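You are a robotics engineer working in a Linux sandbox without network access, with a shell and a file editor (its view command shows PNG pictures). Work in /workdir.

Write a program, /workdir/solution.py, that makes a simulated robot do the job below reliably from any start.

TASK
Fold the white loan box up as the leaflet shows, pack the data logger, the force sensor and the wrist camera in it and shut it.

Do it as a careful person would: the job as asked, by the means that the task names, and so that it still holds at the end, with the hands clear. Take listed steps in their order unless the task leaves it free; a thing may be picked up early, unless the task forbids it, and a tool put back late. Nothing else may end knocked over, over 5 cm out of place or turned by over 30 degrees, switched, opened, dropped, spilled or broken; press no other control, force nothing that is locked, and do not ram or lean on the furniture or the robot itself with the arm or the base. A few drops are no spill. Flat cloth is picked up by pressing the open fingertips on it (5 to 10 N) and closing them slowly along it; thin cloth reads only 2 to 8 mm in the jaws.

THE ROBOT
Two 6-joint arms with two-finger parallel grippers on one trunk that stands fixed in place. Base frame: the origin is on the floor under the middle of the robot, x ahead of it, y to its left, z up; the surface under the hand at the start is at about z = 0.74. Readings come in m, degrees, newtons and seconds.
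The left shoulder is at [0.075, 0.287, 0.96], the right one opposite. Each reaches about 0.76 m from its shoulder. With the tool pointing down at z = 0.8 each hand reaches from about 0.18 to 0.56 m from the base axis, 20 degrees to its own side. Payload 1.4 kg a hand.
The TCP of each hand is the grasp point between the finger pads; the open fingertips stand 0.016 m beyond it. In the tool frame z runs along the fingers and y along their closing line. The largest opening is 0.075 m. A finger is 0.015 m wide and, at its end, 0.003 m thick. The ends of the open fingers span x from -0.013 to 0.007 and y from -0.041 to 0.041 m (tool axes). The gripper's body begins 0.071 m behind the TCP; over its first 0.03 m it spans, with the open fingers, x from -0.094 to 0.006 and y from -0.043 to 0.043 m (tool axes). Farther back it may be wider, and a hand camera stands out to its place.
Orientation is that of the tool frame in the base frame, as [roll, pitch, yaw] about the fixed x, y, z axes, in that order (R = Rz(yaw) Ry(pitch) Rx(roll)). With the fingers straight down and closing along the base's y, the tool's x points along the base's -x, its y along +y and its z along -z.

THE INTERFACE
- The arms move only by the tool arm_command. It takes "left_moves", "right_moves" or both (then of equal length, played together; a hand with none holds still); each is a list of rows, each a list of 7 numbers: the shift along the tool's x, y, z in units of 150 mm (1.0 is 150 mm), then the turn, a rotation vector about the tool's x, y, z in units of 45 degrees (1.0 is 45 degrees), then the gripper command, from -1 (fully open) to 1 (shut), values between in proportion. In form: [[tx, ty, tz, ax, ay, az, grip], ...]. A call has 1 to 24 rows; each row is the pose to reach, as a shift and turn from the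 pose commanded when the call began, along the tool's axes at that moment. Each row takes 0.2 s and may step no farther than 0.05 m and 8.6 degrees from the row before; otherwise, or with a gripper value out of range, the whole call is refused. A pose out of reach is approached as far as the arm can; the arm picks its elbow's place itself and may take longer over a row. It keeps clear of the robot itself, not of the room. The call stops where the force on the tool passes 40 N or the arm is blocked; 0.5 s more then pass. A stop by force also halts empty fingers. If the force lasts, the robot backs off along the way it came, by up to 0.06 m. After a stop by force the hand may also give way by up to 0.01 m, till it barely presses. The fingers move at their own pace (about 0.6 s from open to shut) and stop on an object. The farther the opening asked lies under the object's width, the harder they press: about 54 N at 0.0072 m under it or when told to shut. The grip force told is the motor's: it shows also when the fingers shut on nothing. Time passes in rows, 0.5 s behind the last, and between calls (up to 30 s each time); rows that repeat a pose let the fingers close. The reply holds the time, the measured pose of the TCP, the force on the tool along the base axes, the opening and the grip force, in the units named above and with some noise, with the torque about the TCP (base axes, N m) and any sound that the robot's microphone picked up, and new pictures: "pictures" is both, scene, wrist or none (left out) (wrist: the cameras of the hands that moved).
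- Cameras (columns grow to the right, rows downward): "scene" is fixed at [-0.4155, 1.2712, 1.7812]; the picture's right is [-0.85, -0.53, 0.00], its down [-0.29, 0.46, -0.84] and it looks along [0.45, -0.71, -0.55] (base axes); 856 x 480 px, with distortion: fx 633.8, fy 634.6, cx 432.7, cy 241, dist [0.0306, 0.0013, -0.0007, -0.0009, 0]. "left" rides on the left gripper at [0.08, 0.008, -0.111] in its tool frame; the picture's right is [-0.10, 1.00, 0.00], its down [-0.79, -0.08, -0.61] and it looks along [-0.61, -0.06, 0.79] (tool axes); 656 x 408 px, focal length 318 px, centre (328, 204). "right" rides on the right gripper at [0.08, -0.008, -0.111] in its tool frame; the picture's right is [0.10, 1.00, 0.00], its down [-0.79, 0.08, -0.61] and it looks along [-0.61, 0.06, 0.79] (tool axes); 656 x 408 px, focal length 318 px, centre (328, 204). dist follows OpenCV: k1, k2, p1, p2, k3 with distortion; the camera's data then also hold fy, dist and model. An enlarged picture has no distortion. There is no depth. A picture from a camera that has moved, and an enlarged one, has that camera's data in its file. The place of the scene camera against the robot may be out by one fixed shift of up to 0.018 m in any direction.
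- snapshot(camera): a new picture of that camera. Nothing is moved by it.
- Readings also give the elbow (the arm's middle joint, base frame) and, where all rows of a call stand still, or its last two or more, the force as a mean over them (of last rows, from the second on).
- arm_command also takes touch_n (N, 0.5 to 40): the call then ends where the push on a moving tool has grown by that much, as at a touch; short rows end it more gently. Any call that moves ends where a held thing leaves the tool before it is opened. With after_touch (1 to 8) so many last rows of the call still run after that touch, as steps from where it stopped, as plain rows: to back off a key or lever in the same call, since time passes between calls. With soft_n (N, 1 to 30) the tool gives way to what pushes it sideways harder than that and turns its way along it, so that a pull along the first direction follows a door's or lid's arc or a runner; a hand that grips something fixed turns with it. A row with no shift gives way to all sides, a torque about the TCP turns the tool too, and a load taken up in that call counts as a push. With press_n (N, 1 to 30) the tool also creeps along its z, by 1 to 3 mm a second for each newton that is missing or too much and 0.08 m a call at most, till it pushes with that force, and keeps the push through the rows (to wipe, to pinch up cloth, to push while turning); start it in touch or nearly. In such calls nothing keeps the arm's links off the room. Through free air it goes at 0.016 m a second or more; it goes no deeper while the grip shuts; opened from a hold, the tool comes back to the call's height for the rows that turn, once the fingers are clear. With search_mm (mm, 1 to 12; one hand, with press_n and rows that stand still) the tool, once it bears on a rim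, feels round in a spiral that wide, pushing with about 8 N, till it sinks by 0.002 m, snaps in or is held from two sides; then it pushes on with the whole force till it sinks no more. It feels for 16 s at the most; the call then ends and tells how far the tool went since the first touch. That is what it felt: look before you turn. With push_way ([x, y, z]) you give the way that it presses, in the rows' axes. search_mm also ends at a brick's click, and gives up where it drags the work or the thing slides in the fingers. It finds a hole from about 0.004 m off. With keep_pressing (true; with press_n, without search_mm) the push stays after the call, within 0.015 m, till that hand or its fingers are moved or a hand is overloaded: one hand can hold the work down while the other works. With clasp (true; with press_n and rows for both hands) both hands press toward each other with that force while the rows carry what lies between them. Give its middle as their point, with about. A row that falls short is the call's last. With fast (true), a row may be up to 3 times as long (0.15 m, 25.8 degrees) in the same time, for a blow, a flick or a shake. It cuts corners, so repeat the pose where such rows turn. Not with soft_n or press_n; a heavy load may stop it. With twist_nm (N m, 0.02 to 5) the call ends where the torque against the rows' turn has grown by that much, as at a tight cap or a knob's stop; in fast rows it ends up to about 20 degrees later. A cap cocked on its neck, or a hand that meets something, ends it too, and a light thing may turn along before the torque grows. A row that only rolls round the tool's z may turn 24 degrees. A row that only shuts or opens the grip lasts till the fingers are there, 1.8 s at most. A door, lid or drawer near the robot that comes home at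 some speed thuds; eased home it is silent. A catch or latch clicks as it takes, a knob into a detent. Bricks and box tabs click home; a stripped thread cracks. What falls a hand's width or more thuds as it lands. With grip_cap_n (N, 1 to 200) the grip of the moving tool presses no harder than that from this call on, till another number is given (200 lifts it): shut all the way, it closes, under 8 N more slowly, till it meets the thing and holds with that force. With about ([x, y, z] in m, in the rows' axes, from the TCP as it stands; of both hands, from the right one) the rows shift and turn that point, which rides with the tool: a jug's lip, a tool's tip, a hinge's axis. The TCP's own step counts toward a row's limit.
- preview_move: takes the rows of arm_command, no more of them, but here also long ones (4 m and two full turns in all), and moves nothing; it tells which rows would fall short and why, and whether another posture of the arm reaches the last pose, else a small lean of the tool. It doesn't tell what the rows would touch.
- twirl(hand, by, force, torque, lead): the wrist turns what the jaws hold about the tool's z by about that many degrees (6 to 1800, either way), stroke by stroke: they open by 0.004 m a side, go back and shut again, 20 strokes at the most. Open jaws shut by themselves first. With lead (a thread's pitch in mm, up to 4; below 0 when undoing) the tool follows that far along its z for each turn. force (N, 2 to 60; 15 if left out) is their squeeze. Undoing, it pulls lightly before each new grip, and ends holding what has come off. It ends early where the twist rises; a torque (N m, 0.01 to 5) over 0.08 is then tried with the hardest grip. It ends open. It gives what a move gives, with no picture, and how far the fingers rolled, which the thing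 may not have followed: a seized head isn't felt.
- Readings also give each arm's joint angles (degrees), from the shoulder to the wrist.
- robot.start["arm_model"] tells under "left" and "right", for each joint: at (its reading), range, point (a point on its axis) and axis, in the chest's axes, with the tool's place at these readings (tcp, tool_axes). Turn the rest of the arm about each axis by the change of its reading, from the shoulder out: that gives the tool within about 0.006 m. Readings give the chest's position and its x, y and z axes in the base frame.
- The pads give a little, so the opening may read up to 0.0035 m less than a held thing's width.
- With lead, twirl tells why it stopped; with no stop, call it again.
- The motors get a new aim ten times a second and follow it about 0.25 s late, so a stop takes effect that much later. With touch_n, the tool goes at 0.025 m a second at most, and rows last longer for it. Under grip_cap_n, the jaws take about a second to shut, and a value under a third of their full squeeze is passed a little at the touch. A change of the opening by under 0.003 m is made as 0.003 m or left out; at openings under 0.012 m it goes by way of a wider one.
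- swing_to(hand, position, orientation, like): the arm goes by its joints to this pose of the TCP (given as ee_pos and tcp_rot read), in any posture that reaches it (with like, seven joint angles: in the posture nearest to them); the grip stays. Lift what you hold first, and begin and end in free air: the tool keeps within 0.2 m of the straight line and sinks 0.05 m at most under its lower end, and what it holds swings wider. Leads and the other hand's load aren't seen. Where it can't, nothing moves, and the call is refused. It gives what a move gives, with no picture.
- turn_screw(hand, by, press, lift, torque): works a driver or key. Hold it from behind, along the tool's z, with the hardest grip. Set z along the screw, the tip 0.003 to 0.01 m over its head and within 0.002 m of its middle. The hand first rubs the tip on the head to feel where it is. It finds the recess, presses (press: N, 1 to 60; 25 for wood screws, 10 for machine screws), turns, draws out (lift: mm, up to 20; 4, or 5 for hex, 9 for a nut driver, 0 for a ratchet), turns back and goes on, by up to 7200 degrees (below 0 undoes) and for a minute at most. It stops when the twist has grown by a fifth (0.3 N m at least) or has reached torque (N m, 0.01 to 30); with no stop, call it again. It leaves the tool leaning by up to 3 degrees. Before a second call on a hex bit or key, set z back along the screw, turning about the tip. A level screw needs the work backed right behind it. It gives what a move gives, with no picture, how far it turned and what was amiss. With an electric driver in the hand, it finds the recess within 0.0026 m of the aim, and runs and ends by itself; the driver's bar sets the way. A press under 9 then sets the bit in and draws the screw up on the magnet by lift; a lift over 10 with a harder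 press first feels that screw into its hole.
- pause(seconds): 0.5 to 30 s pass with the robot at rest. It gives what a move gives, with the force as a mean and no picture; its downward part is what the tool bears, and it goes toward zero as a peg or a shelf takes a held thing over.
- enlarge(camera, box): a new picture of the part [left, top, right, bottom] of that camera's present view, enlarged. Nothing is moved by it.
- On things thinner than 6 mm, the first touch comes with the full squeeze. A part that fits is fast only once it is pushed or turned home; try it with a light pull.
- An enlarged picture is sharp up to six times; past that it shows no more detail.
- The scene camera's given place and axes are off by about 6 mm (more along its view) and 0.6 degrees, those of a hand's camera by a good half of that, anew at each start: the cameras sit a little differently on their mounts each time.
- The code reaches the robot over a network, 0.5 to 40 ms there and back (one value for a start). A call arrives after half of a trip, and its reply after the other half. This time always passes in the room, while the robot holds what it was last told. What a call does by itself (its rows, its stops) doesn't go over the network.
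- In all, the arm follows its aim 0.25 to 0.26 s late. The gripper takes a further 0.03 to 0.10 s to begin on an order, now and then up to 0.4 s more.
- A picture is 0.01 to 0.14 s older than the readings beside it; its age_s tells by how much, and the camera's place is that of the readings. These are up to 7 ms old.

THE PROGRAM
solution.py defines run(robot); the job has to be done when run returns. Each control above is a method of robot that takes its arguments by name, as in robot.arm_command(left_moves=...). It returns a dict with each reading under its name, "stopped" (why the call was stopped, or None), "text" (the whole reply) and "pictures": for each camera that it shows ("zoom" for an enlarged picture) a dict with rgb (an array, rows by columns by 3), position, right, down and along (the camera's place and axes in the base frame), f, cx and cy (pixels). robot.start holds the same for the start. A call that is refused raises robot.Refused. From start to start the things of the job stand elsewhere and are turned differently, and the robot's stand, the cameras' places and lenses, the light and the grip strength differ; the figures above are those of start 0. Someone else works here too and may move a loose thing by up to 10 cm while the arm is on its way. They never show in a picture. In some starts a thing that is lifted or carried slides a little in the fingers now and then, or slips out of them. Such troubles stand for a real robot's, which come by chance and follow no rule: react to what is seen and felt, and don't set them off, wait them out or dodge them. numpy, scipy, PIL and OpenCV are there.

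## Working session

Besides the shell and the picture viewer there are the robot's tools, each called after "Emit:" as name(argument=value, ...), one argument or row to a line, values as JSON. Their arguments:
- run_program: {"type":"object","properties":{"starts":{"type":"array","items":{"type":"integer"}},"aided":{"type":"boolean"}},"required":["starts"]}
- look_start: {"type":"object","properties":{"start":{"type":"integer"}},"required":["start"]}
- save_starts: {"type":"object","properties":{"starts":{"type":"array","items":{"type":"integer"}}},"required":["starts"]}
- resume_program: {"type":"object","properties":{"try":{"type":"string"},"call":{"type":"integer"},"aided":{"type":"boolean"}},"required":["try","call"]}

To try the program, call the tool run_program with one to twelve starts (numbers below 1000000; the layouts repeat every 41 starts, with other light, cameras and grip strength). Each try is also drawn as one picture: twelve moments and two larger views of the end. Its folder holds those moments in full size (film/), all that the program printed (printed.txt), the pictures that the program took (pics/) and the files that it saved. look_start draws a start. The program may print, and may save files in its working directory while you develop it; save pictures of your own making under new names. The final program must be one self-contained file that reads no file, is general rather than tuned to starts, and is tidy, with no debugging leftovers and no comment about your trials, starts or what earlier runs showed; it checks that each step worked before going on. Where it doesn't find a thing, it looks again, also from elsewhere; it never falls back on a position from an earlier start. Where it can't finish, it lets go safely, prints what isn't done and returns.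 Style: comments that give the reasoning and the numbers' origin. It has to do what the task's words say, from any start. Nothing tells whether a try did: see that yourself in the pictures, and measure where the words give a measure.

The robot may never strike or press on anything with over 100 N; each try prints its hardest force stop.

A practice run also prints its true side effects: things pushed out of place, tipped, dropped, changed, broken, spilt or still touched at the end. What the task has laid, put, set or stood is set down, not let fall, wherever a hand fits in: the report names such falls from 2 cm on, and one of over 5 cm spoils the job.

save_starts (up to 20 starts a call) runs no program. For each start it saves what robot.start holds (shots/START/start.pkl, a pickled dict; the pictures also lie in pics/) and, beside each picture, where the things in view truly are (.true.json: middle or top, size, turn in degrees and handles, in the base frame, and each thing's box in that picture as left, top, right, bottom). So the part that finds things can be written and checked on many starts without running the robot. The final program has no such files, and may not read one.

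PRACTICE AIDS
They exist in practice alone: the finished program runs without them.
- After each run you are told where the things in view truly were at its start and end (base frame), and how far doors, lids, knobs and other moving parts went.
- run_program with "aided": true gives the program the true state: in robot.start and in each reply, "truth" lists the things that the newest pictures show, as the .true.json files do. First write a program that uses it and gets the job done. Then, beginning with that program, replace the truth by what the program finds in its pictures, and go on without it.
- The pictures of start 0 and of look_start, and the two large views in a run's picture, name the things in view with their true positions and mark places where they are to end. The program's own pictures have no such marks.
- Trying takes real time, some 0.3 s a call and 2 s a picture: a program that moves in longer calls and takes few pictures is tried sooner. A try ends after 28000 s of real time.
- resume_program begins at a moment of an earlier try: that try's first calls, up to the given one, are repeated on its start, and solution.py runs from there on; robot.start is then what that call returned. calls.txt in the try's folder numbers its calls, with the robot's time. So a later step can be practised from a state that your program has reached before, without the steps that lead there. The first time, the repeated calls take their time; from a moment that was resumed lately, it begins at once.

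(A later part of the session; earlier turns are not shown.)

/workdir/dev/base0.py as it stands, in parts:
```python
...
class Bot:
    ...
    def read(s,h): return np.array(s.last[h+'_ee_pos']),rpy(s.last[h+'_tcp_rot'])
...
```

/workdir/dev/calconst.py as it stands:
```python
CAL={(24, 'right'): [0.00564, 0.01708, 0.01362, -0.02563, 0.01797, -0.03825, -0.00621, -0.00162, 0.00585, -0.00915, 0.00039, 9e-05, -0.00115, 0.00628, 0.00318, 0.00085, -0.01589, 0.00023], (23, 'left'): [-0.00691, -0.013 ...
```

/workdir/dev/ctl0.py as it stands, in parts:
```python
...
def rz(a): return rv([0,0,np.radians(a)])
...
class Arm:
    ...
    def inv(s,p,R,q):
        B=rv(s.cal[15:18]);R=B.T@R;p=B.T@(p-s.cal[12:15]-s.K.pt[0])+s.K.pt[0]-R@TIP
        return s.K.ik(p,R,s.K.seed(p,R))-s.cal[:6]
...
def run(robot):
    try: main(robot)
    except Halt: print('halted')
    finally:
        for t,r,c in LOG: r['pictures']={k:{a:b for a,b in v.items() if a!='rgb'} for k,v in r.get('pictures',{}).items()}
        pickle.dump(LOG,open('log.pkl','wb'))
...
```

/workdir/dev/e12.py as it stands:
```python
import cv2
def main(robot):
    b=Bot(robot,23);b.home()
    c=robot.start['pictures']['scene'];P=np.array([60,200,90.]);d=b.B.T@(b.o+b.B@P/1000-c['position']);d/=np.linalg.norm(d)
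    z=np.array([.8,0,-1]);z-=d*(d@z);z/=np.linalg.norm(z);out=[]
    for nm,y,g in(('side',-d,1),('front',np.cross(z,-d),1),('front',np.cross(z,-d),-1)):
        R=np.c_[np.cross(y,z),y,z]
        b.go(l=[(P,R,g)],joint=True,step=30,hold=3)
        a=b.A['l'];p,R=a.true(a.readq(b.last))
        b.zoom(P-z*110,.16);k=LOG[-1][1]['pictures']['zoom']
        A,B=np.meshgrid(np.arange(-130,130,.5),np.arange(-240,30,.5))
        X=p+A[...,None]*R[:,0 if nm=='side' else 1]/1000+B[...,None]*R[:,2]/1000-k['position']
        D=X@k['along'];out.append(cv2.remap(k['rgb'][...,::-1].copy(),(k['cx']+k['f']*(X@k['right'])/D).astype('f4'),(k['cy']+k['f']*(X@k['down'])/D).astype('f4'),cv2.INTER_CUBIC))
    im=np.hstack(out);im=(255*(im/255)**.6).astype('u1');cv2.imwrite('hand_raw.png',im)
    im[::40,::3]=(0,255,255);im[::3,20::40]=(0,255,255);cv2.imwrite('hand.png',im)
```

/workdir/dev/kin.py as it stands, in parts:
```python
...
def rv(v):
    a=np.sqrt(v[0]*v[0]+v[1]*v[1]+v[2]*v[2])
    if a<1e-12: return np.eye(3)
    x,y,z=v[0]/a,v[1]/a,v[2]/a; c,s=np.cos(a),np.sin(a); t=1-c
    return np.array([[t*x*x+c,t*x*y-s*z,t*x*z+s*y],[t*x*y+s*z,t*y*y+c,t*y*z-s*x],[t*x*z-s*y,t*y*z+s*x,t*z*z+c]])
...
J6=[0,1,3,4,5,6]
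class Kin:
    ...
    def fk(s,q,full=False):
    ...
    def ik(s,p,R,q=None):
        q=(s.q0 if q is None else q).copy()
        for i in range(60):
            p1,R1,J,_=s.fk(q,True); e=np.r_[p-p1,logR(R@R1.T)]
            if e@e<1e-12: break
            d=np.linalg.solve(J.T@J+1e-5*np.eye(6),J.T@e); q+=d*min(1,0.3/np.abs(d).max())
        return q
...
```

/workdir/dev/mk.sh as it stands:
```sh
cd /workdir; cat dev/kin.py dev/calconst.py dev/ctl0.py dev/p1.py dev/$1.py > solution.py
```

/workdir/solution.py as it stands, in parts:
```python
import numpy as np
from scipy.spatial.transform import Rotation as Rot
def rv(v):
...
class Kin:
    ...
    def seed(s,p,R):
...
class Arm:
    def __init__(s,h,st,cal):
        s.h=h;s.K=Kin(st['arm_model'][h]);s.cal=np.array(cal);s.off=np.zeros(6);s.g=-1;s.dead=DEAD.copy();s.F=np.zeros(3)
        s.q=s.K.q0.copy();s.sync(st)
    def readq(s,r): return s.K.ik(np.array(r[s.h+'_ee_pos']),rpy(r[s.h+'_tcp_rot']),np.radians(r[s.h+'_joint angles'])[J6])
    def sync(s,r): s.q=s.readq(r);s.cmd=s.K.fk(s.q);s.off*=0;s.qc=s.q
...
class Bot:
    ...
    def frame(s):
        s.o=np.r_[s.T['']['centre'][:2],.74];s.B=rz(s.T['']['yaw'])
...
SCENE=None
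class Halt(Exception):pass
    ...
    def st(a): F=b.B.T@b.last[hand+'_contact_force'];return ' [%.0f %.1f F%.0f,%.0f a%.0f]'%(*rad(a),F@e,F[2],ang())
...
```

Emit:
run_program(
  starts=[23],
  aided=true,
)

```text
start 23: the program ran to its end; ended at 6 s after 4 calls; force stops 0; side effects: none; picture: runs/031_start23/film.png
truly, at the start (base frame, m): white loan box middle [0.402, 0.118, 0.741], turned 7.0 degrees; data logger middle [0.292, -0.13, 0.75], turned -66.0 degrees; white loan box inside top [0.402, 0.12, 0.743], turned 7.0 degrees; force sensor middle [0.478, -0.267, 0.75], turned 37.0 degrees; wrist camera middle [0.465, -0.187, 0.75], turned -157.0 degrees; white loan box inner wall middle [0.421, -0.042, 0.741], turned to 0.0 degrees (shut 90.0, open 0.0); white loan box left side middle [0.292, 0.105, 0.741], turned to 0.0 degrees (shut 90.0, open 0.0); white loan box wall top middle [0.418, -0.015, 0.741], turned to -0.0 degrees (shut 90.0, open 0.0); white loan box left front ear middle [0.304, -0.001, 0.741], turned to -0.0 degrees (shut 90.0, open 0.0); white loan box left back ear middle [0.28, 0.21, 0.741], turned to 0.0 degrees (shut 90.0, open 0.0); white loan box front wall middle [0.415, 0.013, 0.741], turned to -0.0 degrees (shut 90.0, open 0.0); white loan box back wall middle [0.39, 0.224, 0.741], turned to -0.0 degrees (shut 90.0, open 0.0); white loan box left lid wing middle [0.278, 0.315, 0.741], turned to 0.0 degrees (shut 90.0, open 0.0); white loan box right front ear middle [0.525, 0.024, 0.741], turned to -0.0 degrees (shut 90.0, open 0.0); white loan box lid middle [0.378, 0.324, 0.741], turned to 0.0 degrees (shut 90.0, open 0.0); white loan box right side middle [0.513, 0.131, 0.741], turned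 to 0.0 degrees (shut 90.0, open 0.0)
truly, at the end (base frame, m): white loan box middle [0.402, 0.118, 0.741], turned 7.0 degrees; data logger middle [0.292, -0.13, 0.75], turned -66.0 degrees; white loan box inside top [0.402, 0.12, 0.743], turned 7.0 degrees; force sensor middle [0.478, -0.267, 0.75], turned 37.0 degrees; wrist camera middle [0.465, -0.187, 0.75], turned -157.0 degrees; white loan box lid middle [0.378, 0.324, 0.741], turned to 0.0 degrees (shut 90.0, open 0.0); white loan box right lid wing middle [0.478, 0.339, 0.741], turned to 0.0 degrees (shut 90.0, open 0.0); white loan box back wall middle [0.39, 0.224, 0.741], turned to -0.0 degrees (shut 90.0, open 0.0); white loan box right back ear middle [0.5, 0.236, 0.741], turned to 0.0 degrees (shut 90.0, open 0.0); white loan box lid flap middle [0.367, 0.42, 0.741], turned to 0.0 degrees (shut 90.0, open 0.0); white loan box left lid wing middle [0.278, 0.315, 0.741], turned to 0.0 degrees (shut 90.0, open 0.0); white loan box left back ear middle [0.28, 0.21, 0.741], turned to 0.0 degrees (shut 90.0, open 0.0); white loan box right side middle [0.513, 0.131, 0.741], turned to 0.0 degrees (shut 90.0, open 0.0); white loan box left side middle [0.292, 0.105, 0.741], turned to 0.0 degrees (shut 90.0, open 0.0); white loan box inner wall middle [0.421, -0.042, 0.741], turned to 0.0 degrees (shut 90.0, open 0.0); white loan box wall top middle [0.418, -0.015, 0.741], turned to -0.0 degrees (shut 90.0, open 0.0)
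truly, parts that move: white loan box inner wall turns from 90 (shut) to 0 (open) degrees: 0 at the start, 0 to 0 on the way, 0 at the end; white loan box left side turns from 90 (shut) to 0 (open) degrees: 0 at the start, 0 to 0 on the way, 0 at the end; white loan box wall top turns from 90 (shut) to 0 (open) degrees: -0 at the start, -0 to -0 on the way, -0 at the end; white loan box left front ear turns from 90 (shut) to 0 (open) degrees: -0 at the start, -0 to -0 on the way, -0 at the end; white loan box left back ear turns from 90 (shut) to 0 (open) degrees: 0 at the start, 0 to 0 on the way, 0 at the end; white loan box front wall turns from 90 (shut) to 0 (open) degrees: -0 at the start, -0 to -0 on the way, -0 at the end; white loan box back wall turns from 90 (shut) to 0 (open) degrees: -0 at the start, -0 to -0 on the way, -0 at the end; white loan box left lid wing turns from 90 (shut) to 0 (open) degrees: 0 at the start, 0 to 0 on the way, 0 at the end
t6 l[ 55.9 202.9 83.7] e[-4.1 2.9 -6.3] F[-0.3 -0.8 0.7] | box[0. 0. 1.] 7/0
IK fail  l [ 60. 200.  90.] [  26.3   62.4  133.7  -86.5  167.7 -120.3]
halted
```

View /workdir/runs/031_start23/hand.png

```text
The path /workdir/runs/031_start23/hand.png does not exist. Please provide a valid path.
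```

```bash
cd /workdir && cat > dev/dry.py <<'EOF'
# kinematic dry run of solution.py
import pickle,sys,os,numpy as np
src=open('/workdir/solution.py').read();st=pickle.load(open('/workdir/runs/031_start23/log.pkl','rb'))[0][1]
st['pictures']=pickle.load(open('/workdir/shots/23/start.pkl','rb'))['pictures']
os.chdir('/tmp');G={};exec(src,G);Rot=G['Rot']
class M:
    def __init__(s):
        s.start=st;s.K={h:G['Kin'](st['arm_model'][h]) for h in('left','right')};s.P={h:(np.array(st[h+'_ee_pos']),G['rpy'](st[h+'_tcp_rot'])) for h in s.K};s.t=0
    def rep(s):
        r=dict(st,stopped=None,text='clock',clock=s.t);r['pictures']=dict(st['pictures'],zoom=st['pictures']['scene'])
        for h,(p,R) in s.P.items():
            r[h+'_ee_pos']=p;r[h+'_tcp_rot']=Rot.from_matrix(R).as_euler('xyz',degrees=True);r[h+'_joint angles']=np.insert(np.degrees(s.K[h].seed(p,R)),2,0)
        return r
    def swing_to(s,hand,position,orientation): s.P[hand]=(np.array(position),G['rpy'](orientation));return s.rep()
    def arm_command(s,**k):
        for h in s.P:
            if h+'_moves' in k: w=np.array(k[h+'_moves'][-1]);p,R=s.P[h];s.P[h]=(p+R@w[:3]*.15,R@G['rv'](np.radians(w[3:6]*45)))
        return s.rep()
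    def pause(s,**k): return s.rep()
    enlarge=snapshot=pause
G['run'](M())
EOF
sed -i "s/np.cross(z,-d)/np.cross(z,d)/g" dev/e12.py; sh dev/mk.sh e12; python3 dev/dry.py
```

```text
t0 l[ 52.1 207.4 83.6] e[-7.9 7.4 -6.4] F[-0.6 -0.3 0.4] | box[0. 0. 1.] 7/0
IK fail  l [ 60. 200.  90.] [ 22.9  44.  150.6 -88.7 164.5  48.9]
halted
```

```bash
cd /workdir && python3 - <<'EOF'
s=open('dev/e12.py').read()
s=s.replace("        R=np.c_[np.cross(y,z),y,z]\n","""        R=np.c_[np.cross(y,z),y,z];a=b.A['l']
        def marg(R): q=a.inv(b.o+b.B@P/1000,b.B@R,0);return np.minimum(q-a.K.lim[:,0],a.K.lim[:,1]-q).min()
        R=max((rv(d*t)@R@F for t in np.arange(-1.2,1.2,.1) for F in(np.eye(3),rz(180))),key=marg)
""")
open('dev/e12.py','w').write(s)
EOF
sh dev/mk.sh e12; python3 dev/dry.py
```

```text
t0 l[ 56.3 205.3 81.2] e[-3.7 5.3 -8.8] F[-0.6 -0.3 0.4] | box[0. 0. 1.] 7/0
t0 l[ 53.6 201.6 78.8] e[ -6.4 1.6 -11.2] F[-0.6 -0.3 0.4] | box[0. 0. 1.] 7/0
t0 l[ 53.6 201.6 78.8] e[ -6.4 1.6 -11.2] F[-0.6 -0.3 0.4] | box[0. 0. 1.] 7/0
```

Emit:
run_program(
  starts=[23],
  aided=true,
)

```text
start 23: the program ran to its end; ended at 11 s after 8 calls; force stops 0; side effects: none; picture: runs/032_start23/film.png
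truly, at the start (base frame, m): white loan box middle [0.402, 0.118, 0.741], turned 7.0 degrees; data logger middle [0.292, -0.13, 0.75], turned -66.0 degrees; white loan box inside top [0.402, 0.12, 0.743], turned 7.0 degrees; force sensor middle [0.478, -0.267, 0.75], turned 37.0 degrees; wrist camera middle [0.465, -0.187, 0.75], turned -157.0 degrees; white loan box inner wall middle [0.421, -0.042, 0.741], turned to 0.0 degrees (shut 90.0, open 0.0); white loan box left side middle [0.292, 0.105, 0.741], turned to 0.0 degrees (shut 90.0, open 0.0); white loan box wall top middle [0.418, -0.015, 0.741], turned to -0.0 degrees (shut 90.0, open 0.0); white loan box left front ear middle [0.304, -0.001, 0.741], turned to -0.0 degrees (shut 90.0, open 0.0); white loan box left back ear middle [0.28, 0.21, 0.741], turned to 0.0 degrees (shut 90.0, open 0.0); white loan box front wall middle [0.415, 0.013, 0.741], turned to -0.0 degrees (shut 90.0, open 0.0); white loan box back wall middle [0.39, 0.224, 0.741], turned to -0.0 degrees (shut 90.0, open 0.0); white loan box left lid wing middle [0.278, 0.315, 0.741], turned to 0.0 degrees (shut 90.0, open 0.0); white loan box right front ear middle [0.525, 0.024, 0.741], turned to -0.0 degrees (shut 90.0, open 0.0); white loan box lid middle [0.378, 0.324, 0.741], turned to 0.0 degrees (shut 90.0, open 0.0); white loan box right side middle [0.513, 0.131, 0.741], turned to 0.0 degrees (shut 90.0, open 0.0)
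truly, at the end (base frame, m): white loan box middle [0.402, 0.118, 0.741], turned 7.0 degrees; data logger middle [0.292, -0.13, 0.75], turned -66.0 degrees; white loan box inside top [0.402, 0.12, 0.743], turned 7.0 degrees; force sensor middle [0.478, -0.267, 0.75], turned 37.0 degrees; wrist camera middle [0.465, -0.187, 0.75], turned -157.0 degrees; white loan box lid middle [0.378, 0.324, 0.741], turned to 0.0 degrees (shut 90.0, open 0.0); white loan box right lid wing middle [0.478, 0.339, 0.741], turned to 0.0 degrees (shut 90.0, open 0.0); white loan box back wall middle [0.39, 0.224, 0.741], turned to -0.0 degrees (shut 90.0, open 0.0); white loan box right back ear middle [0.5, 0.236, 0.741], turned to 0.0 degrees (shut 90.0, open 0.0); white loan box lid flap middle [0.367, 0.42, 0.741], turned to 0.0 degrees (shut 90.0, open 0.0); white loan box left lid wing middle [0.278, 0.315, 0.741], turned to 0.0 degrees (shut 90.0, open 0.0); white loan box left back ear middle [0.28, 0.21, 0.741], turned to 0.0 degrees (shut 90.0, open 0.0); white loan box right side middle [0.513, 0.131, 0.741], turned to 0.0 degrees (shut 90.0, open 0.0); white loan box left side middle [0.292, 0.105, 0.741], turned to 0.0 degrees (shut 90.0, open 0.0); white loan box inner wall middle [0.421, -0.042, 0.741], turned to 0.0 degrees (shut 90.0, open 0.0); white loan box wall top middle [0.418, -0.015, 0.741], turned to -0.0 degrees (shut 90.0, open 0.0)
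truly, parts that move: white loan box inner wall turns from 90 (shut) to 0 (open) degrees: 0 at the start, 0 to 0 on the way, 0 at the end; white loan box left side turns from 90 (shut) to 0 (open) degrees: 0 at the start, 0 to 0 on the way, 0 at the end; white loan box wall top turns from 90 (shut) to 0 (open) degrees: -0 at the start, -0 to -0 on the way, -0 at the end; white loan box left front ear turns from 90 (shut) to 0 (open) degrees: -0 at the start, -0 to -0 on the way, -0 at the end; white loan box left back ear turns from 90 (shut) to 0 (open) degrees: 0 at the start, 0 to 0 on the way, 0 at the end; white loan box front wall turns from 90 (shut) to 0 (open) degrees: -0 at the start, -0 to -0 on the way, -0 at the end; white loan box back wall turns from 90 (shut) to 0 (open) degrees: -0 at the start, -0 to -0 on the way, -0 at the end; white loan box left lid wing turns from 90 (shut) to 0 (open) degrees: 0 at the start, 0 to 0 on the way, 0 at the end
t5 l[ 57.3 203. 82.8] e[-2.7 3. -7.2] F[-1.1 1.4 0.4] | box[0. 0. 1.] 7/0
t9 l[ 57.7 201.7 88.8] e[-2.3 1.7 -1.2] F[-0.1 -0.1 0.9] | box[0. 0. 1.] 7/0
t11 l[ 57.4 201.9 88.1] e[-2.6 1.9 -1.9] F[0.5 0.3 1.1] | box[0. 0. 1.] 7/0
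```

View /workdir/runs/032_start23/hand.png

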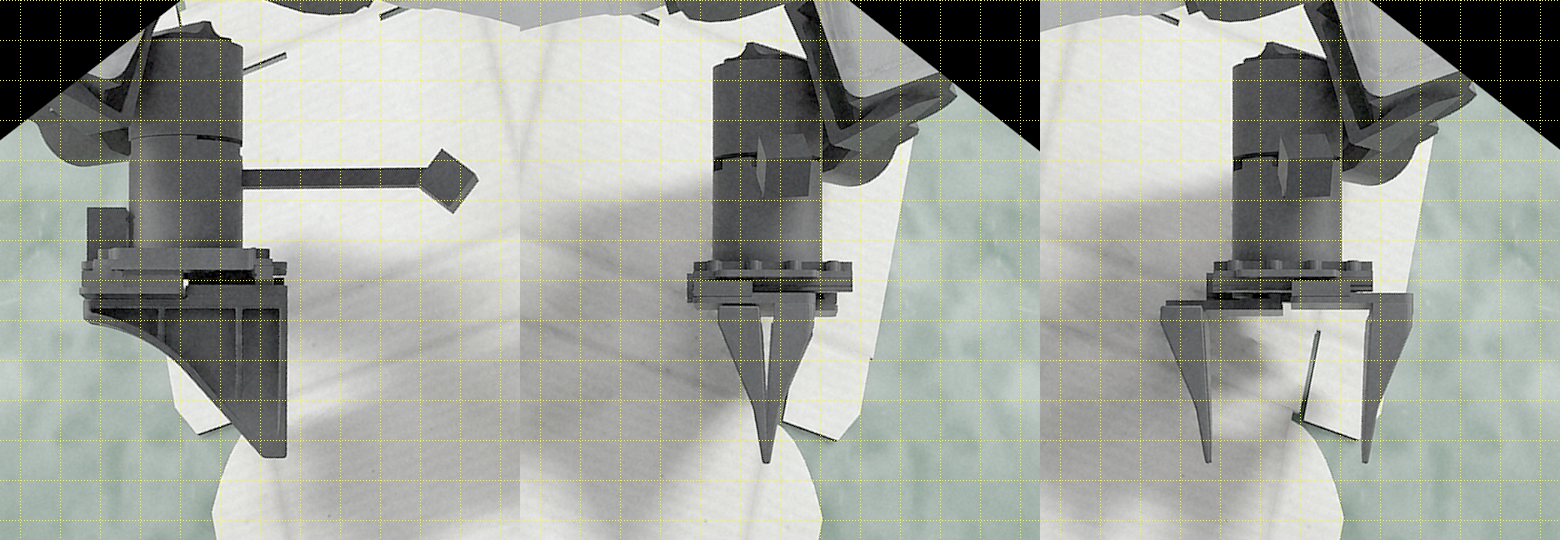

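```bash
cd /workdir
cat dev/cal2.py; python3 - <<'EOF'
import pickle
L=pickle.load(open('/workdir/runs/006_start23/log.pkl','rb'))
print(len(L),[type(x) for x in L[3]],L[3][0] if not isinstance(L[3][0],dict) else L[3][0].keys(),L[3][-1])
EOF
```

```text
import sys,pickle,glob
exec(open('/workdir/dev/kin.py').read())
from scipy.optimize import least_squares
np.set_printoptions(precision=2,suppress=True,linewidth=200)
D=pickle.load(open('/workdir/dev/cal1.pkl','rb'))
for o in D[23,'right'][1][:8]:
    f=o['fit'];Q=f[1]@o['R'].T;print('tcp',(f[0]+Q@(o['tp']-o['p'])-o['tp'])*1000,'rot',np.degrees(logR(Q)),np.degrees(o['q']).round())
def grav(K,q):
    p,R,J,P=K.fk(q,True);A=J[3:].T
    ms=[(1,(P[1]+P[2])/2,1.3),(2,(P[2]+P[3])/2,.9),(3,P[4],.45),(4,P[5],.38),(5,p+R@[-.044,0,-.095],.7)]
    return np.array([sum(A[j]@np.cross(c-P[j],[0,0,-9.81*m]) for i,c,m in ms if i>=j) for j in range(6)])
for key,(m,O) in D.items():
    O=[o for o in O if o['fit'][2]>60]
    if not O: continue
    K=Kin(m)
    for o in O:
        o['q']=K.ik(o['tp'],o['tR'],o['q']);o['g']=grav(K,o['q']);o['s']=np.sign(o['qc']-o['q'])
        C=np.linalg.inv(o['fit'][4])*1.0+np.diag([.0003**2]*3+[.001**2]*3);o['L']=np.linalg.cholesky(np.linalg.inv(C)).T
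    def res(x,raw=False):
        r=[]
        for o in O:
            p,R=K.fk(o['q']+x[:6]+x[18:24]*o['g']+x[24:30]*o['s']+x[30:36]*np.tanh(o['g']/.05)+x[36:42]*(o['q']-K.q0))
            B=rv(x[15:18]);p=K.pt[0]+B@(p-K.pt[0])+x[12:15];R=B@R
            cp=p+R@(o['tR'].T@(o['p']-o['tp'])+x[6:9]);cR=R@rv(x[9:12])@o['tR'].T@o['R']
            e=np.r_[cp-o['fit'][0],logR(cR@o['fit'][1].T)]
            r.append(np.r_[(e[:3]+np.cross(e[3:],p-cp))*1000,np.degrees(e[3:])] if raw else o['L']@e)
        return np.array(r) if raw else np.r_[np.ravel(r),x/sig]
    print(key,len(O))
    for name,on in(('off',[]),('base',[12]),('sag',[18]),('dir',[24]),('play',[30]),('gain',[36]),('sag+play',[18,30]),('all',[12,18,24,30,36])):
        sig=np.full(42,1e-7);sig[:6]=.05;sig[6:9]=.004;sig[9:12]=.008
        for k in on:sig[k:k+6]=.01
        s=least_squares(res,np.zeros(42),x_scale=sig,loss='soft_l1',max_nfev=12)
        print('  ',name,round(s.cost),np.median(np.abs(res(s.x,True)),0))
        if name in('all',):
            x=s.x;print('     off',np.degrees(x[:6]),'cam',x[6:9]*1000,np.degrees(x[9:12]),'base',x[12:15]*1000,np.degrees(x[15:18]));print('     sag',np.degrees(x[18:24]),'dir',np.degrees(x[24:30]),'play',np.degrees(x[30:36]),'gain%',x[36:]*100)
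    print('   dead',np.degrees(np.median([np.abs(o['qc']-o['q']) for o in O],0)),'mean',np.degrees(np.mean([o['qc']-o['q'] for o in O],0)))
74 [<class 'str'>, <class 'dict'>, <class 'dict'>] left {'left': (array([0.47018926, 0.04273267, 0.8460324 ]), array([[ 0.39497627,  0.91670811, -0.06033224],
       [ 0.91862752, -0.39487024,  0.01417684],
       [-0.01082738, -0.06102237, -0.99807767]])), 'right': (array([ 0.32, -0.42,  1.  ]), array([[-1.00000000e+00,  9.84109885e-20,  6.97098207e-18],
       [ 2.31777004e-18,  1.00000000e+00, -6.18144741e-19],
       [ 7.17367394e-18, -3.23078763e-18, -1.00000000e+00]]))}
```

```bash
cd /workdir && python3 - <<'EOF'
import sys,pickle
exec(open('dev/kin.py').read())
np.set_printoptions(precision=2,suppress=True,linewidth=200)
D=pickle.load(open('dev/cal1.pkl','rb'))
def grav(K,q):
    p,R,J,P=K.fk(q,True);A=J[3:].T
    ms=[(1,(P[1]+P[2])/2,1.3),(2,(P[2]+P[3])/2,.9),(3,P[4],.45),(4,P[5],.38),(5,p+R@[-.044,0,-.095],.7)]
    return np.array([sum(A[j]@np.cross(c-P[j],[0,0,-9.81*m]) for i,c,m in ms if i>=j) for j in range(6)])
for key,(m,O) in D.items():
    if len(O)<15: continue
    K=Kin(m)
    q=np.array([K.ik(o['tp'],o['tR'],o['q']) for o in O]);qc=np.array([o['qc'] for o in O]);g=np.array([grav(K,x) for x in q])
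    e=np.degrees(qc-q)[1:];dq=np.degrees(np.diff(q,axis=0));g=g[1:]
    print(key)
    for j in range(6):
        ok=np.abs(dq[:,j])>2;s=np.sign(dq[ok,j]);y=e[ok,j];ok2=np.sign(y)==s
        A=np.c_[s,g[ok,j]][ok2];x=np.linalg.lstsq(A,y[ok2],rcond=1e-3)[0]
        A2=np.c_[s,g[ok,j],s*abs(g[ok,j])][ok2];x2=np.linalg.lstsq(A2,y[ok2],rcond=1e-3)[0]
        print('  ',j,ok.sum(),ok2.sum(),x,'rms %.2f'%np.std(y[ok2]-A@x),x2,'rms %.2f'%np.std(y[ok2]-A2@x2),'g %.1f..%.1f'%(g[:,j].min(),g[:,j].max()))
EOF
```

```text
(24, 'right')
   0 20 11 [2.31 0.  ] rms 1.92 [2.31 0.   0.  ] rms 1.92 g 0.0..0.0
   1 20 10 [ 2.96 -0.01] rms 1.79 [ 1.14 -0.02  0.2 ] rms 1.75 g 4.6..12.7
   2 20 8 [10.13  1.29] rms 3.70 [-11.82   1.47   4.5 ] rms 3.35 g 4.3..5.6
   3 19 12 [ 5.78 -2.34] rms 10.50 [ 14.57  -3.06 -12.1 ] rms 9.89 g -0.3..1.1
   4 20 15 [ 4.98 13.77] rms 4.86 [ 1.6  22.91 26.26] rms 4.51 g -0.4..0.2
   5 20 10 [13.67  0.  ] rms 8.06 [13.67  0.    0.  ] rms 8.06 g -0.0..0.0
(23, 'left')
   0 21 21 [0.31 0.  ] rms 0.09 [0.31 0.   0.  ] rms 0.09 g 0.0..0.0
   1 21 21 [ 1.15 -0.01] rms 0.21 [ 0.15 -0.02  0.12] rms 0.13 g 4.2..10.2
   2 19 19 [ 0.68 -0.02] rms 0.18 [-0.21 -0.01  0.19] rms 0.15 g 3.3..5.7
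   3 20 20 [ 0.67 -0.18] rms 0.18 [ 0.54 -0.16  0.24] rms 0.15 g -0.5..1.1
   4 21 21 [ 0.7  -0.61] rms 0.13 [ 0.6  -0.35  0.76] rms 0.12 g -0.3..0.3
   5 21 21 [ 0.58 -0.  ] rms 0.15 [ 0.58 -0.    0.  ] rms 0.15 g -0.0..0.0
(23, 'right')
   0 19 15 [1.19 0.  ] rms 1.47 [1.19 0.   0.  ] rms 1.47 g 0.0..0.0
   1 18 14 [ 2.49 -0.07] rms 1.82 [-0.19 -0.09  0.27] rms 1.77 g 6.2..12.2
   2 20 18 [ 4.18 -0.09] rms 5.97 [20.02 -0.13 -3.08] rms 5.88 g 4.5..5.8
   3 18 16 [ 4.51 -2.55] rms 5.71 [ 7.39 -3.05 -3.88] rms 5.60 g 0.0..1.1
   4 19 15 [2.64 6.89] rms 2.12 [2.53 7.39 1.13] rms 2.12 g -0.3..0.2
   5 19 16 [ 6.24 -0.  ] rms 7.74 [ 6.24 -0.    0.  ] rms 7.74 g -0.0..0.0
(4, 'left')
   0 20 17 [0.66 0.  ] rms 0.54 [0.66 0.   0.  ] rms 0.54 g 0.0..0.0
   1 20 18 [1.64 0.04] rms 1.04 [-1.52  0.01  0.35] rms 0.94 g 7.0..11.8
   2 21 18 [ 1.25 -0.18] rms 1.96 [-7.76 -0.12  1.9 ] rms 1.80 g 3.8..5.4
   3 21 18 [1.52 1.71] rms 1.88 [0.65 1.4  1.93] rms 1.76 g -0.4..1.1
   4 21 19 [ 0.72 -0.61] rms 0.37 [ 0.89 -3.78 -3.89] rms 0.36 g -0.4..0.3
   5 21 17 [0.88 0.  ] rms 0.69 [0.88 0.   0.  ] rms 0.69 g -0.0..0.0
(4, 'right')
   0 20 11 [3.2 0. ] rms 1.70 [3.2 0.  0. ] rms 1.70 g 0.0..0.0
   1 18 6 [ 9.53 -0.38] rms 2.76 [ 9.53 -0.19 -0.19] rms 2.76 g 2.6..11.9
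   2 19 7 [6.39 0.08] rms 4.61 [26.1  -0.04 -4.11] rms 4.40 g 4.1..5.6
   3 19 9 [ 3.11 -2.1 ] rms 4.20 [ 4.66 -2.28 -2.17] rms 4.13 g -0.2..1.2
   4 19 11 [4.04 3.76] rms 2.34 [3.11 6.33 6.47] rms 2.31 g -0.4..0.2
   5 20 10 [ 6.25 -0.  ] rms 1.55 [ 6.25 -0.    0.  ] rms 1.55 g -0.0..0.0
```

```bash
cd /workdir && mkdir -p src && cat > src/a_head.py <<'EOF'
"""Fold the loan box, pack the three instruments and shut it.

Lengths are in mm, angles in degrees (joints in radians) and forces in N.
"World" is the robot's base frame with z counted from the table top.
"""
import cv2
import numpy as np
from scipy.spatial.transform import Rotation

TABLE = np.array([0.0, 0.0, 740.0])  # the table top in the base frame, from the task
X, Y, Z = np.eye(3)


class Trouble(Exception):
    """A step did not work as planned."""


def vec(*values):
    return np.array(values, float)


def cs(degrees):
    return np.cos(np.radians(degrees)), np.sin(np.radians(degrees))


def norm(v):
    return float(np.linalg.norm(v))


def wrap(degrees, period=360.0):
    return (degrees + period / 2) % period - period / 2


def expm(rotvec):
    return cv2.Rodrigues(np.array(rotvec, float))[0]


def logm(R):
    return Rotation.from_matrix(R).as_rotvec()


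def turn(axis, degrees):
    return expm(np.radians(degrees) * axis)


def stance(azimuth, lean_x=0.0, lean_y=0.0):
    """Fingers down, camera side toward `azimuth`, the hand's body leaning along x and y."""
    return expm(np.radians([-lean_y, lean_x, 0])) @ turn(Z, azimuth) @ np.diag([1.0, -1, -1])


class Frame:
    """A place on the table and a turn about the vertical."""

    def __init__(self, x=0.0, y=0.0, yaw=0.0):
        self.origin, self.yaw, self.R = vec(x, y, 0), yaw, turn(Z, yaw)

    def world(self, p):
        return np.asarray(p, float) @ self.R.T + self.origin

    def local(self, p):
        return (np.asarray(p, float) - self.origin) @ self.R


WORLD = Frame()
EOF
cat > src/b_arm.py <<'EOF'


# ---------------------------------------------------------------- arms

# Link sizes and joint ranges as robot.start["arm_model"] gives them.
SHOULDER_OUT, UPPER_ARM, FOREARM, ELBOW_RISE, WRIST_LINK = 20.0, 264.0, 245.0, 60.0, 74.0
TIP = vec(44, 0, 182.2)  # the fingertips from the wrist's centre, in tool axes
TIP_PAST_TCP = 16.0
RANGE = np.radians([[-148, -88, 2, -88, 2, -118], [173, 118, 175, 88, 178, 118]])
OPEN = 75.0
# The joints are springs: N mm per radian, from how far they yield to a measured force.
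STIFFNESS = vec(80, 80, 80, 10, 10, 10) * 1000
# Friction stops a joint short of its aim, by this many degrees plus, at shoulder and elbow,
# a share per mm that the wrist overhangs them. Each start refines it (Arm.learn_friction).
FRICTION = vec(0.31, 0.15, 0.25, 0.7, 0.7, 0.6)
FRICTION_PER_MM = vec(0, 0.0029, 0.0021, 0, 0, 0)


class Arm:
    """Kinematics, calibration and queued rows of one arm.

    Poses are those of the point between the fingertips. The left arm is the right one's mirror image.
    """

    def __init__(self, name, shoulder):
        self.name, self.shoulder = name, shoulder
        self.side = 1 if name == "left" else -1
        self.mirror = np.diag([1.0, -self.side, 1])
        self.frame = WORLD  # the frame in which moves are given
        self.friction_scale = np.ones(6)
        self.gap, self.rows = OPEN, []
        self.calibrate(np.zeros(18))

    def calibrate(self, errors):
        """Joint offsets (6), then shift and tilt of the arm's foot (6) and of its camera (6)."""
        self.errors, self.tilt = errors, expm(errors[9:12])

    def chain(self, q):
        """Nominal tip place and tool axes, and a point on and the direction of each joint's axis."""
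        swing = expm(q[0] * Z)
        fore = swing @ expm((q[1] + q[2] - np.pi / 2) * Y)
        pitch = fore @ expm(q[3] * Y)
        hand = pitch @ expm((np.pi / 2 - q[4]) * Z)
        R = hand @ expm(q[5] * X) @ [[0, 0, 1], [0, 1, 0], [-1, 0, 0]]
        points = np.cumsum([0 * X, SHOULDER_OUT * swing[:, 0],
                            UPPER_ARM * swing @ [np.sin(q[1]), 0, np.cos(q[1])],
                            fore @ [FOREARM, 0, ELBOW_RISE], WRIST_LINK * pitch[:, 0], 0 * X], 0)
        axes = np.array([Z, swing[:, 1], swing[:, 1], swing[:, 1], -pitch[:, 2], hand[:, 0]])
        points, R = points @ self.mirror + self.shoulder, self.mirror @ R @ self.mirror
        return points[5] + R @ TIP, R, points, -self.side * axes @ self.mirror

    def solve(self, p, R):
        """Nominal joint angles for a tip pose, and by how many mm the arm could stretch further."""
        wrist = self.mirror @ (p - R @ TIP - self.shoulder)
        q0 = np.arctan2(wrist[1], wrist[0])
        tool = expm(-q0 * Z) @ self.mirror @ R @ self.mirror
        q4, pitch = np.arccos(np.clip(tool[1, 2], -1, 1)), np.arctan2(-tool[2, 2], tool[0, 2])
        out = np.hypot(*wrist[:2]) - SHOULDER_OUT - WRIST_LINK * np.cos(pitch)
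        up = wrist[2] + WRIST_LINK * np.sin(pitch)
        span, fore = np.hypot(out, up), np.hypot(FOREARM, ELBOW_RISE)
        q1 = np.arctan2(out, up) - np.arccos(
            np.clip((UPPER_ARM ** 2 + span ** 2 - fore ** 2) / (2 * UPPER_ARM * span), -1, 1))
        slope = np.arctan2(UPPER_ARM * np.cos(q1) - up, out - UPPER_ARM * np.sin(q1))
        slope += np.arctan2(ELBOW_RISE, FOREARM)
        x = expm((q4 - np.pi / 2) * Z) @ expm(-pitch * Y) @ tool[:, 0]
        q = vec(q0, q1, slope - q1 + np.pi / 2, pitch - slope, q4, np.arctan2(x[1], -x[2]))
        return q, UPPER_ARM + fore - span

    def pose(self, q):
        """Where the tip truly is when the joints read q."""
        p, R = self.chain(q + self.errors[:6])[:2]
        return self.shoulder + self.tilt @ (p - self.shoulder) + self.errors[6:9], self.tilt @ R

    def joints(self, p, R):
        """The readings that truly put the tip at a world pose, and the room left, in degrees or mm."""
        p = self.shoulder + self.tilt.T @ (p - self.errors[6:9] - self.shoulder)
        q, stretch = self.solve(p, self.tilt.T @ R)
        q = q - self.errors[:6]
        return q, min(stretch, np.degrees(np.minimum(q - RANGE[0], RANGE[1] - q)).min())

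    def read(self, reply):
        """Take the joint angles from the pose readings, which are finer than those of the joints."""
        R = Rotation.from_euler("xyz", reply[self.name + "_tcp_rot"], degrees=True).as_matrix()
        p = 1000 * np.array(reply[self.name + "_ee_pos"]) - TABLE + TIP_PAST_TCP * R[:, 2]
        self.measured = self.solve(p, R)[0]
        self.opening = 1000 * reply[self.name + "_opening"]
        self.force = np.array(reply[self.name + "_contact_force"])

    def tip(self):
        """The measured tip, in the arm's present frame."""
        return self.frame.local(self.pose(self.measured)[0])

    def restart(self, aim):
        """Drop what is queued and plan on from the motors' present aim."""
        self.q = self.aim = self.sent = aim
        self.slack, self.push, self.rows = np.zeros(6), np.zeros(3), []

    def accept(self):
        """Plan on from where the tip has got to, such as a surface that it has met."""
        self.q, self.slack = self.measured, np.zeros(6)

    def friction(self, q):
        points = self.chain(q)[2]
        overhang = np.linalg.norm((points[5] - points)[:, :2], axis=1)
        return np.radians(FRICTION + FRICTION_PER_MM * overhang) * self.friction_scale

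    def learn_friction(self):
        """After a free move, joints that were dragged to the end show how far they trail."""
        expected = self.friction(self.q)
        ratio = (self.sent - self.measured) * np.sign(self.slack) / expected
        dragged = np.abs(self.slack) > 0.99 * expected
        self.friction_scale[dragged] *= np.clip(ratio[dragged], 0.5, 2) ** 0.25

    def queue(self, q, gap, push):
        """Aim past q by what friction holds back and by what makes the tip push as asked."""
        _, _, points, axes = chain = self.chain(q)
        limit = self.friction(q)
        # The lead swings over eight times as fast as the joint turns back, so it stalls little.
        self.slack = np.clip(self.slack + 8 * (q - self.q), -limit, limit)
        aim = q + self.slack + np.cross(axes, chain[0] - points) @ push / STIFFNESS
        (p0, R0), (p1, R1) = self.chain(self.aim)[:2], self.chain(aim)[:2]
        count = int(max(norm(p1 - p0) / 45, np.degrees(norm(logm(R1 @ R0.T))) / 8.2)) + 1  # a row's limits
        self.rows += [(self.aim + (aim - self.aim) * (i + 1) / count, gap) for i in range(count)]
        self.q, self.aim, self.gap, self.push = q, aim, gap, push

    def to(self, p=None, R=None, gap=None, push=None, step=12.0, swing=False):
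        """Queue a move of `step` mm a row: straight, or joint by joint. What is left out stays."""
        (p0, R0), q0, gap0, push0 = self.pose(self.q), self.q, self.gap, self.push
        p = p0 if p is None else self.frame.world(p)
        R = R0 if R is None else self.frame.R @ R
        gap = gap0 if gap is None else gap
        push = push0 if push is None else self.frame.R @ push
        spin = logm(R @ R0.T)
        count = int(max(norm(p - p0) / step, np.degrees(norm(spin)) / 7, norm(push - push0) / 4)) + 1
        for t in np.arange(1, count + 1) / count:
            q, room = self.joints(p, R) if swing else self.joints(p0 + (p - p0) * t, expm(spin * t) @ R0)
            if room < 0:
                raise Trouble(f"the {self.name} hand cannot reach {p.round()}")
            self.queue(q0 + (q - q0) * t if swing else q, gap0 + (gap - gap0) * t, push0 + (push - push0) * t)

    def take_rows(self, count):
        """The next rows as arm_command wants them; an arm that has run out holds still."""
        rows = self.rows[:count]
        rows, self.rows = rows + rows[-1:] * (count - len(rows)), self.rows[count:]
        p0, R0 = self.chain(self.sent)[:2]
        moves = []
        for self.sent, gap in rows:
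            p, R = self.chain(self.sent)[:2]
            shift = R0.T @ (p - p0 - TIP_PAST_TCP * (R[:, 2] - R0[:, 2]))
            moves.append(np.r_[shift / 150, np.degrees(logm(R0.T @ R)) / 45,
                               np.clip(1 - 2 * gap / OPEN, -1, 1)].tolist())
        return moves
EOF
cat > src/c_rig.py <<'EOF'


class Rig:
    """Both arms, and the calls that move them."""

    def __init__(self, robot):
        self.robot = robot
        self.left, self.right = self.arms = [Arm(name, self.shoulder(name)) for name in ("left", "right")]
        self.note(robot.start)

    def shoulder(self, name):
        points = self.robot.start["arm_model"][name]["point"]
        return 1000 * (vec(*points[0][:2], points[1][2]) + self.robot.start["chest position"]) - TABLE

    def note(self, reply):
        for arm in self.arms:
            arm.read(reply)
        self.reply = reply

    def regain(self, arm):
        """Make the motors' aim known, by naming one a little above the present pose."""
        position = np.array(self.reply[arm.name + "_ee_pos"]) + 0.012 * Z
        orientation = list(self.reply[arm.name + "_tcp_rot"])
        p, R = arm.chain(arm.measured)[:2]
        self.note(self.robot.swing_to(hand=arm.name, position=position.tolist(), orientation=orientation))
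        arm.restart(arm.solve(p + 12 * Z, R)[0])

    def play(self, **options):
        """Run what both arms have queued, side by side; returns the replies' text."""
        text = ""
        while any(arm.rows for arm in self.arms):
            moving = [arm for arm in self.arms if arm.rows]
            count = min(24, max(len(arm.rows) for arm in moving))
            moves = {arm.name + "_moves": arm.take_rows(count) for arm in moving}
            self.note(self.robot.arm_command(**moves, **options))
            text += self.reply["text"]
            if self.reply["stopped"] or "out of reach" in self.reply["text"]:
                for arm in moving:
                    arm.restart(arm.measured)
                raise Trouble(self.reply["stopped"] or "a move fell short")
        return text

    def wait(self, seconds):
        self.note(self.robot.pause(seconds=seconds))
EOF
cat > dev/aid.py <<'EOF'

# ---- development only
np.set_printoptions(precision=1,suppress=True,linewidth=200)
class Aid(Rig):
    def shoulder(s,name): return vec(60,300 if name=='left' else -300,220)
    def __init__(s,robot,st=23):
        s.T={};Rig.__init__(s,robot)
        for a in s.arms:
            c=np.array(CAL[st,a.name]);B=expm(c[15:18]);d=vec(0,0,40.9)
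            a.calibrate(np.r_[c[:6],c[12:15]*1000+B@d-d,c[15:18],c[6:9]*1000,c[9:12]]);a.gap=a.opening if a.opening>3 else 0;s.regain(a)
        s.look()
    def note(s,r):
        Rig.note(s,r);s.upd(r)
        ex=[l for l in r['text'].split('\n') if l and not l.startswith(('clock','left_','right_','chest','left joints allow','right joints allow','swung','picture','stops so far'))]
        if ex and len(ex)<4:print('  !!',str(ex)[:230])
    def upd(s,r): s.T.update({t['name'].replace('white loan box','').strip():t for t in r.get('truth',[])})
    def look(s):
        b=s.T[''];s.box=Frame(b['centre'][0]*1000,b['centre'][1]*1000,b['yaw'])
        for a in s.arms:a.frame=s.box
    def say(s,tag,*arms):
        t='%s t%.0f'%(tag,s.reply['clock'])
        for a in arms: t+=' %s%s e%s F%s'%(a.name[0],a.tip().round(),(a.tip()-a.frame.local(a.pose(a.q)[0])).round(),(a.force@a.frame.R).round())
        b=s.T[''];t+=' |%s %.0f/%.0f '%(s.box.local(np.array(b['centre'])*1000-TABLE).round(),b['yaw'],b['tilt'])
        now={''.join(w[0] for w in n.split()):round(v['now']) for n,v in s.T.items() if 'now' in v};old=getattr(s,'old',{})
        t+=' '.join('%s=%d'%(k,v) for k,v in sorted(now.items()) if abs(v-old.get(k,0))>0);s.old=now
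        print(' '.join(t.replace('. ',' ').replace('.]',']').split()))
    def zoom(s,P=(0,0,30),half=130):
        c=SCENE;d=(s.box.world(P)+TABLE)/1000-c['position'];z=d@c['along']
        u=c['cx']+c['f']*(d@c['right'])/z;v=c['cy']+c['f']*(d@c['down'])/z;w=c['f']*half/1000/z
        s.upd(s.robot.enlarge(camera='scene',box=[int(max(u-w*1.78,0)),int(max(v-w,0)),int(min(u+w*1.78,856)),int(min(v+w,480))]))
    def snap(s,a): s.upd(s.robot.snapshot(camera=a.name))
def run(robot):
    b=Aid(robot)
    try: main(b,b.left,b.right)
    except Trouble as e:
        import traceback;print('TROUBLE',e,[f.lineno for f in traceback.extract_tb(e.__traceback__)]);b.say('end',*b.arms);b.zoom()
EOF
python3 - <<'EOF'
import pickle,numpy as np
s=pickle.load(open('/workdir/shots/23/start.pkl','rb'));print(s.keys());c=s['pictures']['scene'];print({k:v for k,v in c.items() if k!='rgb'})
t=open('/workdir/dev/calconst.py').read()
if 'SCENE' not in t: open('/workdir/dev/calconst.py','a').write('SCENE='+repr({k:np.array(c[k]).tolist() for k in('position','right','down','along','f','cx','cy')})+'\n')
EOF
cat > dev/p1.py <<'EOF'
def rise(a,z=110):
    p=a.frame.local(a.pose(a.q)[0]);a.to(push=0*Z);a.to((p[0],p[1],max(z,p[2])),step=20)
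def above(a,p,R,gap=0,z=110):
    rise(a,z);a.to((p[0],p[1],max(z,p[2])),R,gap,step=35,swing=True)
def press(b,a,u,v,R,F=16,gap=0):
    above(a,(u,v,0),R,gap);a.to((u,v,14),step=20);a.to((u,v,2),step=4);a.to(push=-F*Z);b.play()
def carry(b,name,to):
    a=b.right;a.frame=WORLD;t=b.T[name];p=np.array(t['centre'])*1000-TABLE
    above(a,p,stance(200),OPEN,70);b.play();b.snap(a);t=b.T[name];p=np.array(t['centre'])*1000-TABLE
    R=stance(215+wrap(t['yaw']-215,{'data logger':180,'wrist camera':90,'force sensor':1}[name]))
    above(a,p,R,OPEN,50);a.to((p[0],p[1],5));b.play();a.to(gap=0);b.play(grip_cap_n=25)
    above(a,(*to,0),stance(180),0,60);a.to((*to,4));b.play();a.to(gap=OPEN);b.play(grip_cap_n=200);rise(a);b.play()
def lift(b,a,H,e,L,az,top):
    H=vec(*H);e=vec(*e);ax=np.cross(e,Z)
    def W(t,out=0,z=0):
        Q=turn(ax,t-8);c,s=cs(t);return H+(L+out)*(c*e+s*Z)+z*Z-Q@e*37.5,Q@stance(az)
    above(a,*W(0,8),OPEN,60);a.to(*W(0,8,10));b.play()
    a.to(*W(0,7,-2),step=4);b.play();b.say('land',a);a.accept()
    for F in(-4.5*e-2*Z,-4.5*e+Z,-1.5*e-12*Z,-3.5*e-6*Z):
        a.to(push=F);b.play();a.accept()
    b.say('seat',a);d=a.tip()-W(0)[0]
    for t in np.arange(2,top+1,2):
        c,s=cs(t);a.to(*W(t,d@e,d[2]+1),push=-3.5*(c*e+s*Z)+.9*(c*Z-s*e),step=6)
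    b.play();b.say('top',a);b.wait(5);a.to(*W(top,25,5),push=0*Z,step=8);b.play();b.say('rest')
def poke(b,a,H,e,L,R,F=3.):
    H=vec(*H);e=vec(*e);r=L-13
    def P(t):
        c,s=cs(t)
        if t<77:return H+(L*c+1.5*s+4.5)*e+max(L*s-11,4)*Z
        return H+(r*c+3.5*s)*e+(1.5+r*s-1.5*c)*Z
    above(a,H+(L+14)*e,R,0,80);a.to(H+(L+14)*e+4*Z);b.play()
    for t in range(20,141,10):
        c,s=cs(t);a.to(P(t),push=F*min(1,t/70)*(c*Z-s*e),step=5)
    b.play();b.say('poked',a);a.to(push=-2*e-8*Z);b.play();b.wait(6);b.say('held',a)
    a.to(P(115)+3*Z,push=0*Z);a.to(H+25*e+55*Z);rise(a,80);b.play();b.say('free')
def grip(b,a,p,R):
    above(a,p,R,45,80);a.to(p);b.play();a.to(gap=0);b.play(grip_cap_n=20);b.say('grip %.1f'%a.opening,a)
def roll(b,a,H,e,p,R,top=42):
    H=vec(*H)+1.5*Z;ax=np.cross(e,Z);p=vec(*p)
    grip(b,a,p,R)
    def go(ts):
        for t in ts: Q=turn(ax,t);a.to(H+Q@(p-H),Q@R)
        b.play()
    go(np.linspace(0,top,8));b.say('rolled',a);b.wait(5);b.zoom();go(np.linspace(top,2,6));a.to(gap=45);b.play(grip_cap_n=200);rise(a,80);b.play();b.say('down')
EOF
cat > dev/e13.py <<'EOF'
def main(b,L,R):
    carry(b,'data logger',(290,-265));carry(b,'wrist camera',(385,-265));b.look();b.say('parked')
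    above(R,(0,-300,0),stance(180),0,120)
    for goal in(Frame(365,80,-12),Frame(365,80,0)):
        press(b,L,0,65,stance(180),10,OPEN);b.say('pressed',L);L.frame=goal;L.to((0,65,2),stance(180),step=6);b.play();b.say('dragged',L);L.accept();rise(L,30);b.play();b.look();print(b.box.origin)
    rise(L);b.play()
    press(b,R,115,-45,stance(180,0,-30));b.say('hold',R)
    lift(b,L,(86.5,40,0),-X,222.2,90,36);b.zoom()
    above(L,(0,120,0),stance(90),0,150);rise(R,60);b.play();b.look();b.say('free')
    press(b,R,-5,-55,stance(190,-15,-30),20)
    poke(b,L,(86.5,45,0),X,49.2,stance(90));b.zoom();rise(R);b.play()
EOF
echo 'cd /workdir; cat src/a_head.py src/b_arm.py src/c_rig.py dev/calconst.py dev/aid.py dev/p1.py dev/$1.py > solution.py; python3 dev/dry.py $2 | grep -A3 -E "TROUBLE|Error"' > dev/mk.sh
cat > dev/dry.py <<'EOF'
# kinematic dry run of solution.py; optional arg x,y,yaw of the box
import pickle,sys,os,numpy as np
src=open('/workdir/solution.py').read();st=pickle.load(open('/workdir/runs/031_start23/log.pkl','rb'))[0][1]
st['pictures']=pickle.load(open('/workdir/shots/23/start.pkl','rb'))['pictures']
if len(sys.argv)>1:
    x,y,w=eval(sys.argv[1]);t=[t for t in st['truth'] if t['name']=='white loan box'][0];t['centre'][:2]=x/1000,y/1000;t['yaw']=w
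os.chdir('/tmp');G={};exec(compile(src,'/workdir/solution.py','exec'),G);Rot=G['Rotation']
rpy=lambda a:Rot.from_euler('xyz',a,degrees=True).as_matrix()
class M:
    def __init__(s): s.start=st;s.P={h:(np.array(st[h+'_ee_pos']),rpy(st[h+'_tcp_rot'])) for h in('left','right')}
    def rep(s):
        r=dict(st,stopped=None,text='clock',clock=0);r['pictures']=dict(st['pictures'],zoom=st['pictures']['scene'])
        for h,(p,R) in s.P.items(): r[h+'_ee_pos']=p;r[h+'_tcp_rot']=Rot.from_matrix(R).as_euler('xyz',degrees=True)
        return r
    def swing_to(s,hand,position,orientation): s.P[hand]=(np.array(position),rpy(orientation));return s.rep()
    def arm_command(s,**k):
        for h in s.P:
            if h+'_moves' in k: w=np.array(k[h+'_moves'][-1]);p,R=s.P[h];s.P[h]=(p+R@w[:3]*.15,R@G['expm'](np.radians(w[3:6]*45)))
        return s.rep()
    def pause(s,**k): return s.rep()
    enlarge=snapshot=pause
G['run'](M())
EOF
sh dev/mk.sh e13 365,80,0
```

```text
dict_keys(['stopped', 'text', 'clock', 'left_ee_pos', 'left_tcp_rot', 'left_contact_force', 'left_ft_torque', 'left_opening', 'left_grip_force', 'left_joint angles', 'left_elbow', 'right_ee_pos', 'right_tcp_rot', 'right_contact_force', 'right_ft_torque', 'right_opening', 'right_grip_force', 'right_joint angles', 'right_elbow', 'chest position', 'chest axes', 'pictures', 'arm_model'])
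{'position': array([0.0212, 0.7478, 1.8415]), 'right': array([-0.9079, -0.4192,  0.    ]), 'down': array([-0.336 ,  0.7277, -0.598 ]), 'along': array([ 0.2507, -0.543 , -0.8015]), 'f': 633.8, 'cx': 432.7, 'cy': 241.0, 'fy': 634.6, 'dist': array([ 0.0306,  0.0013, -0.0007, -0.0009,  0.    ]), 'model': 'radial', 'age_s': 0.071}
```

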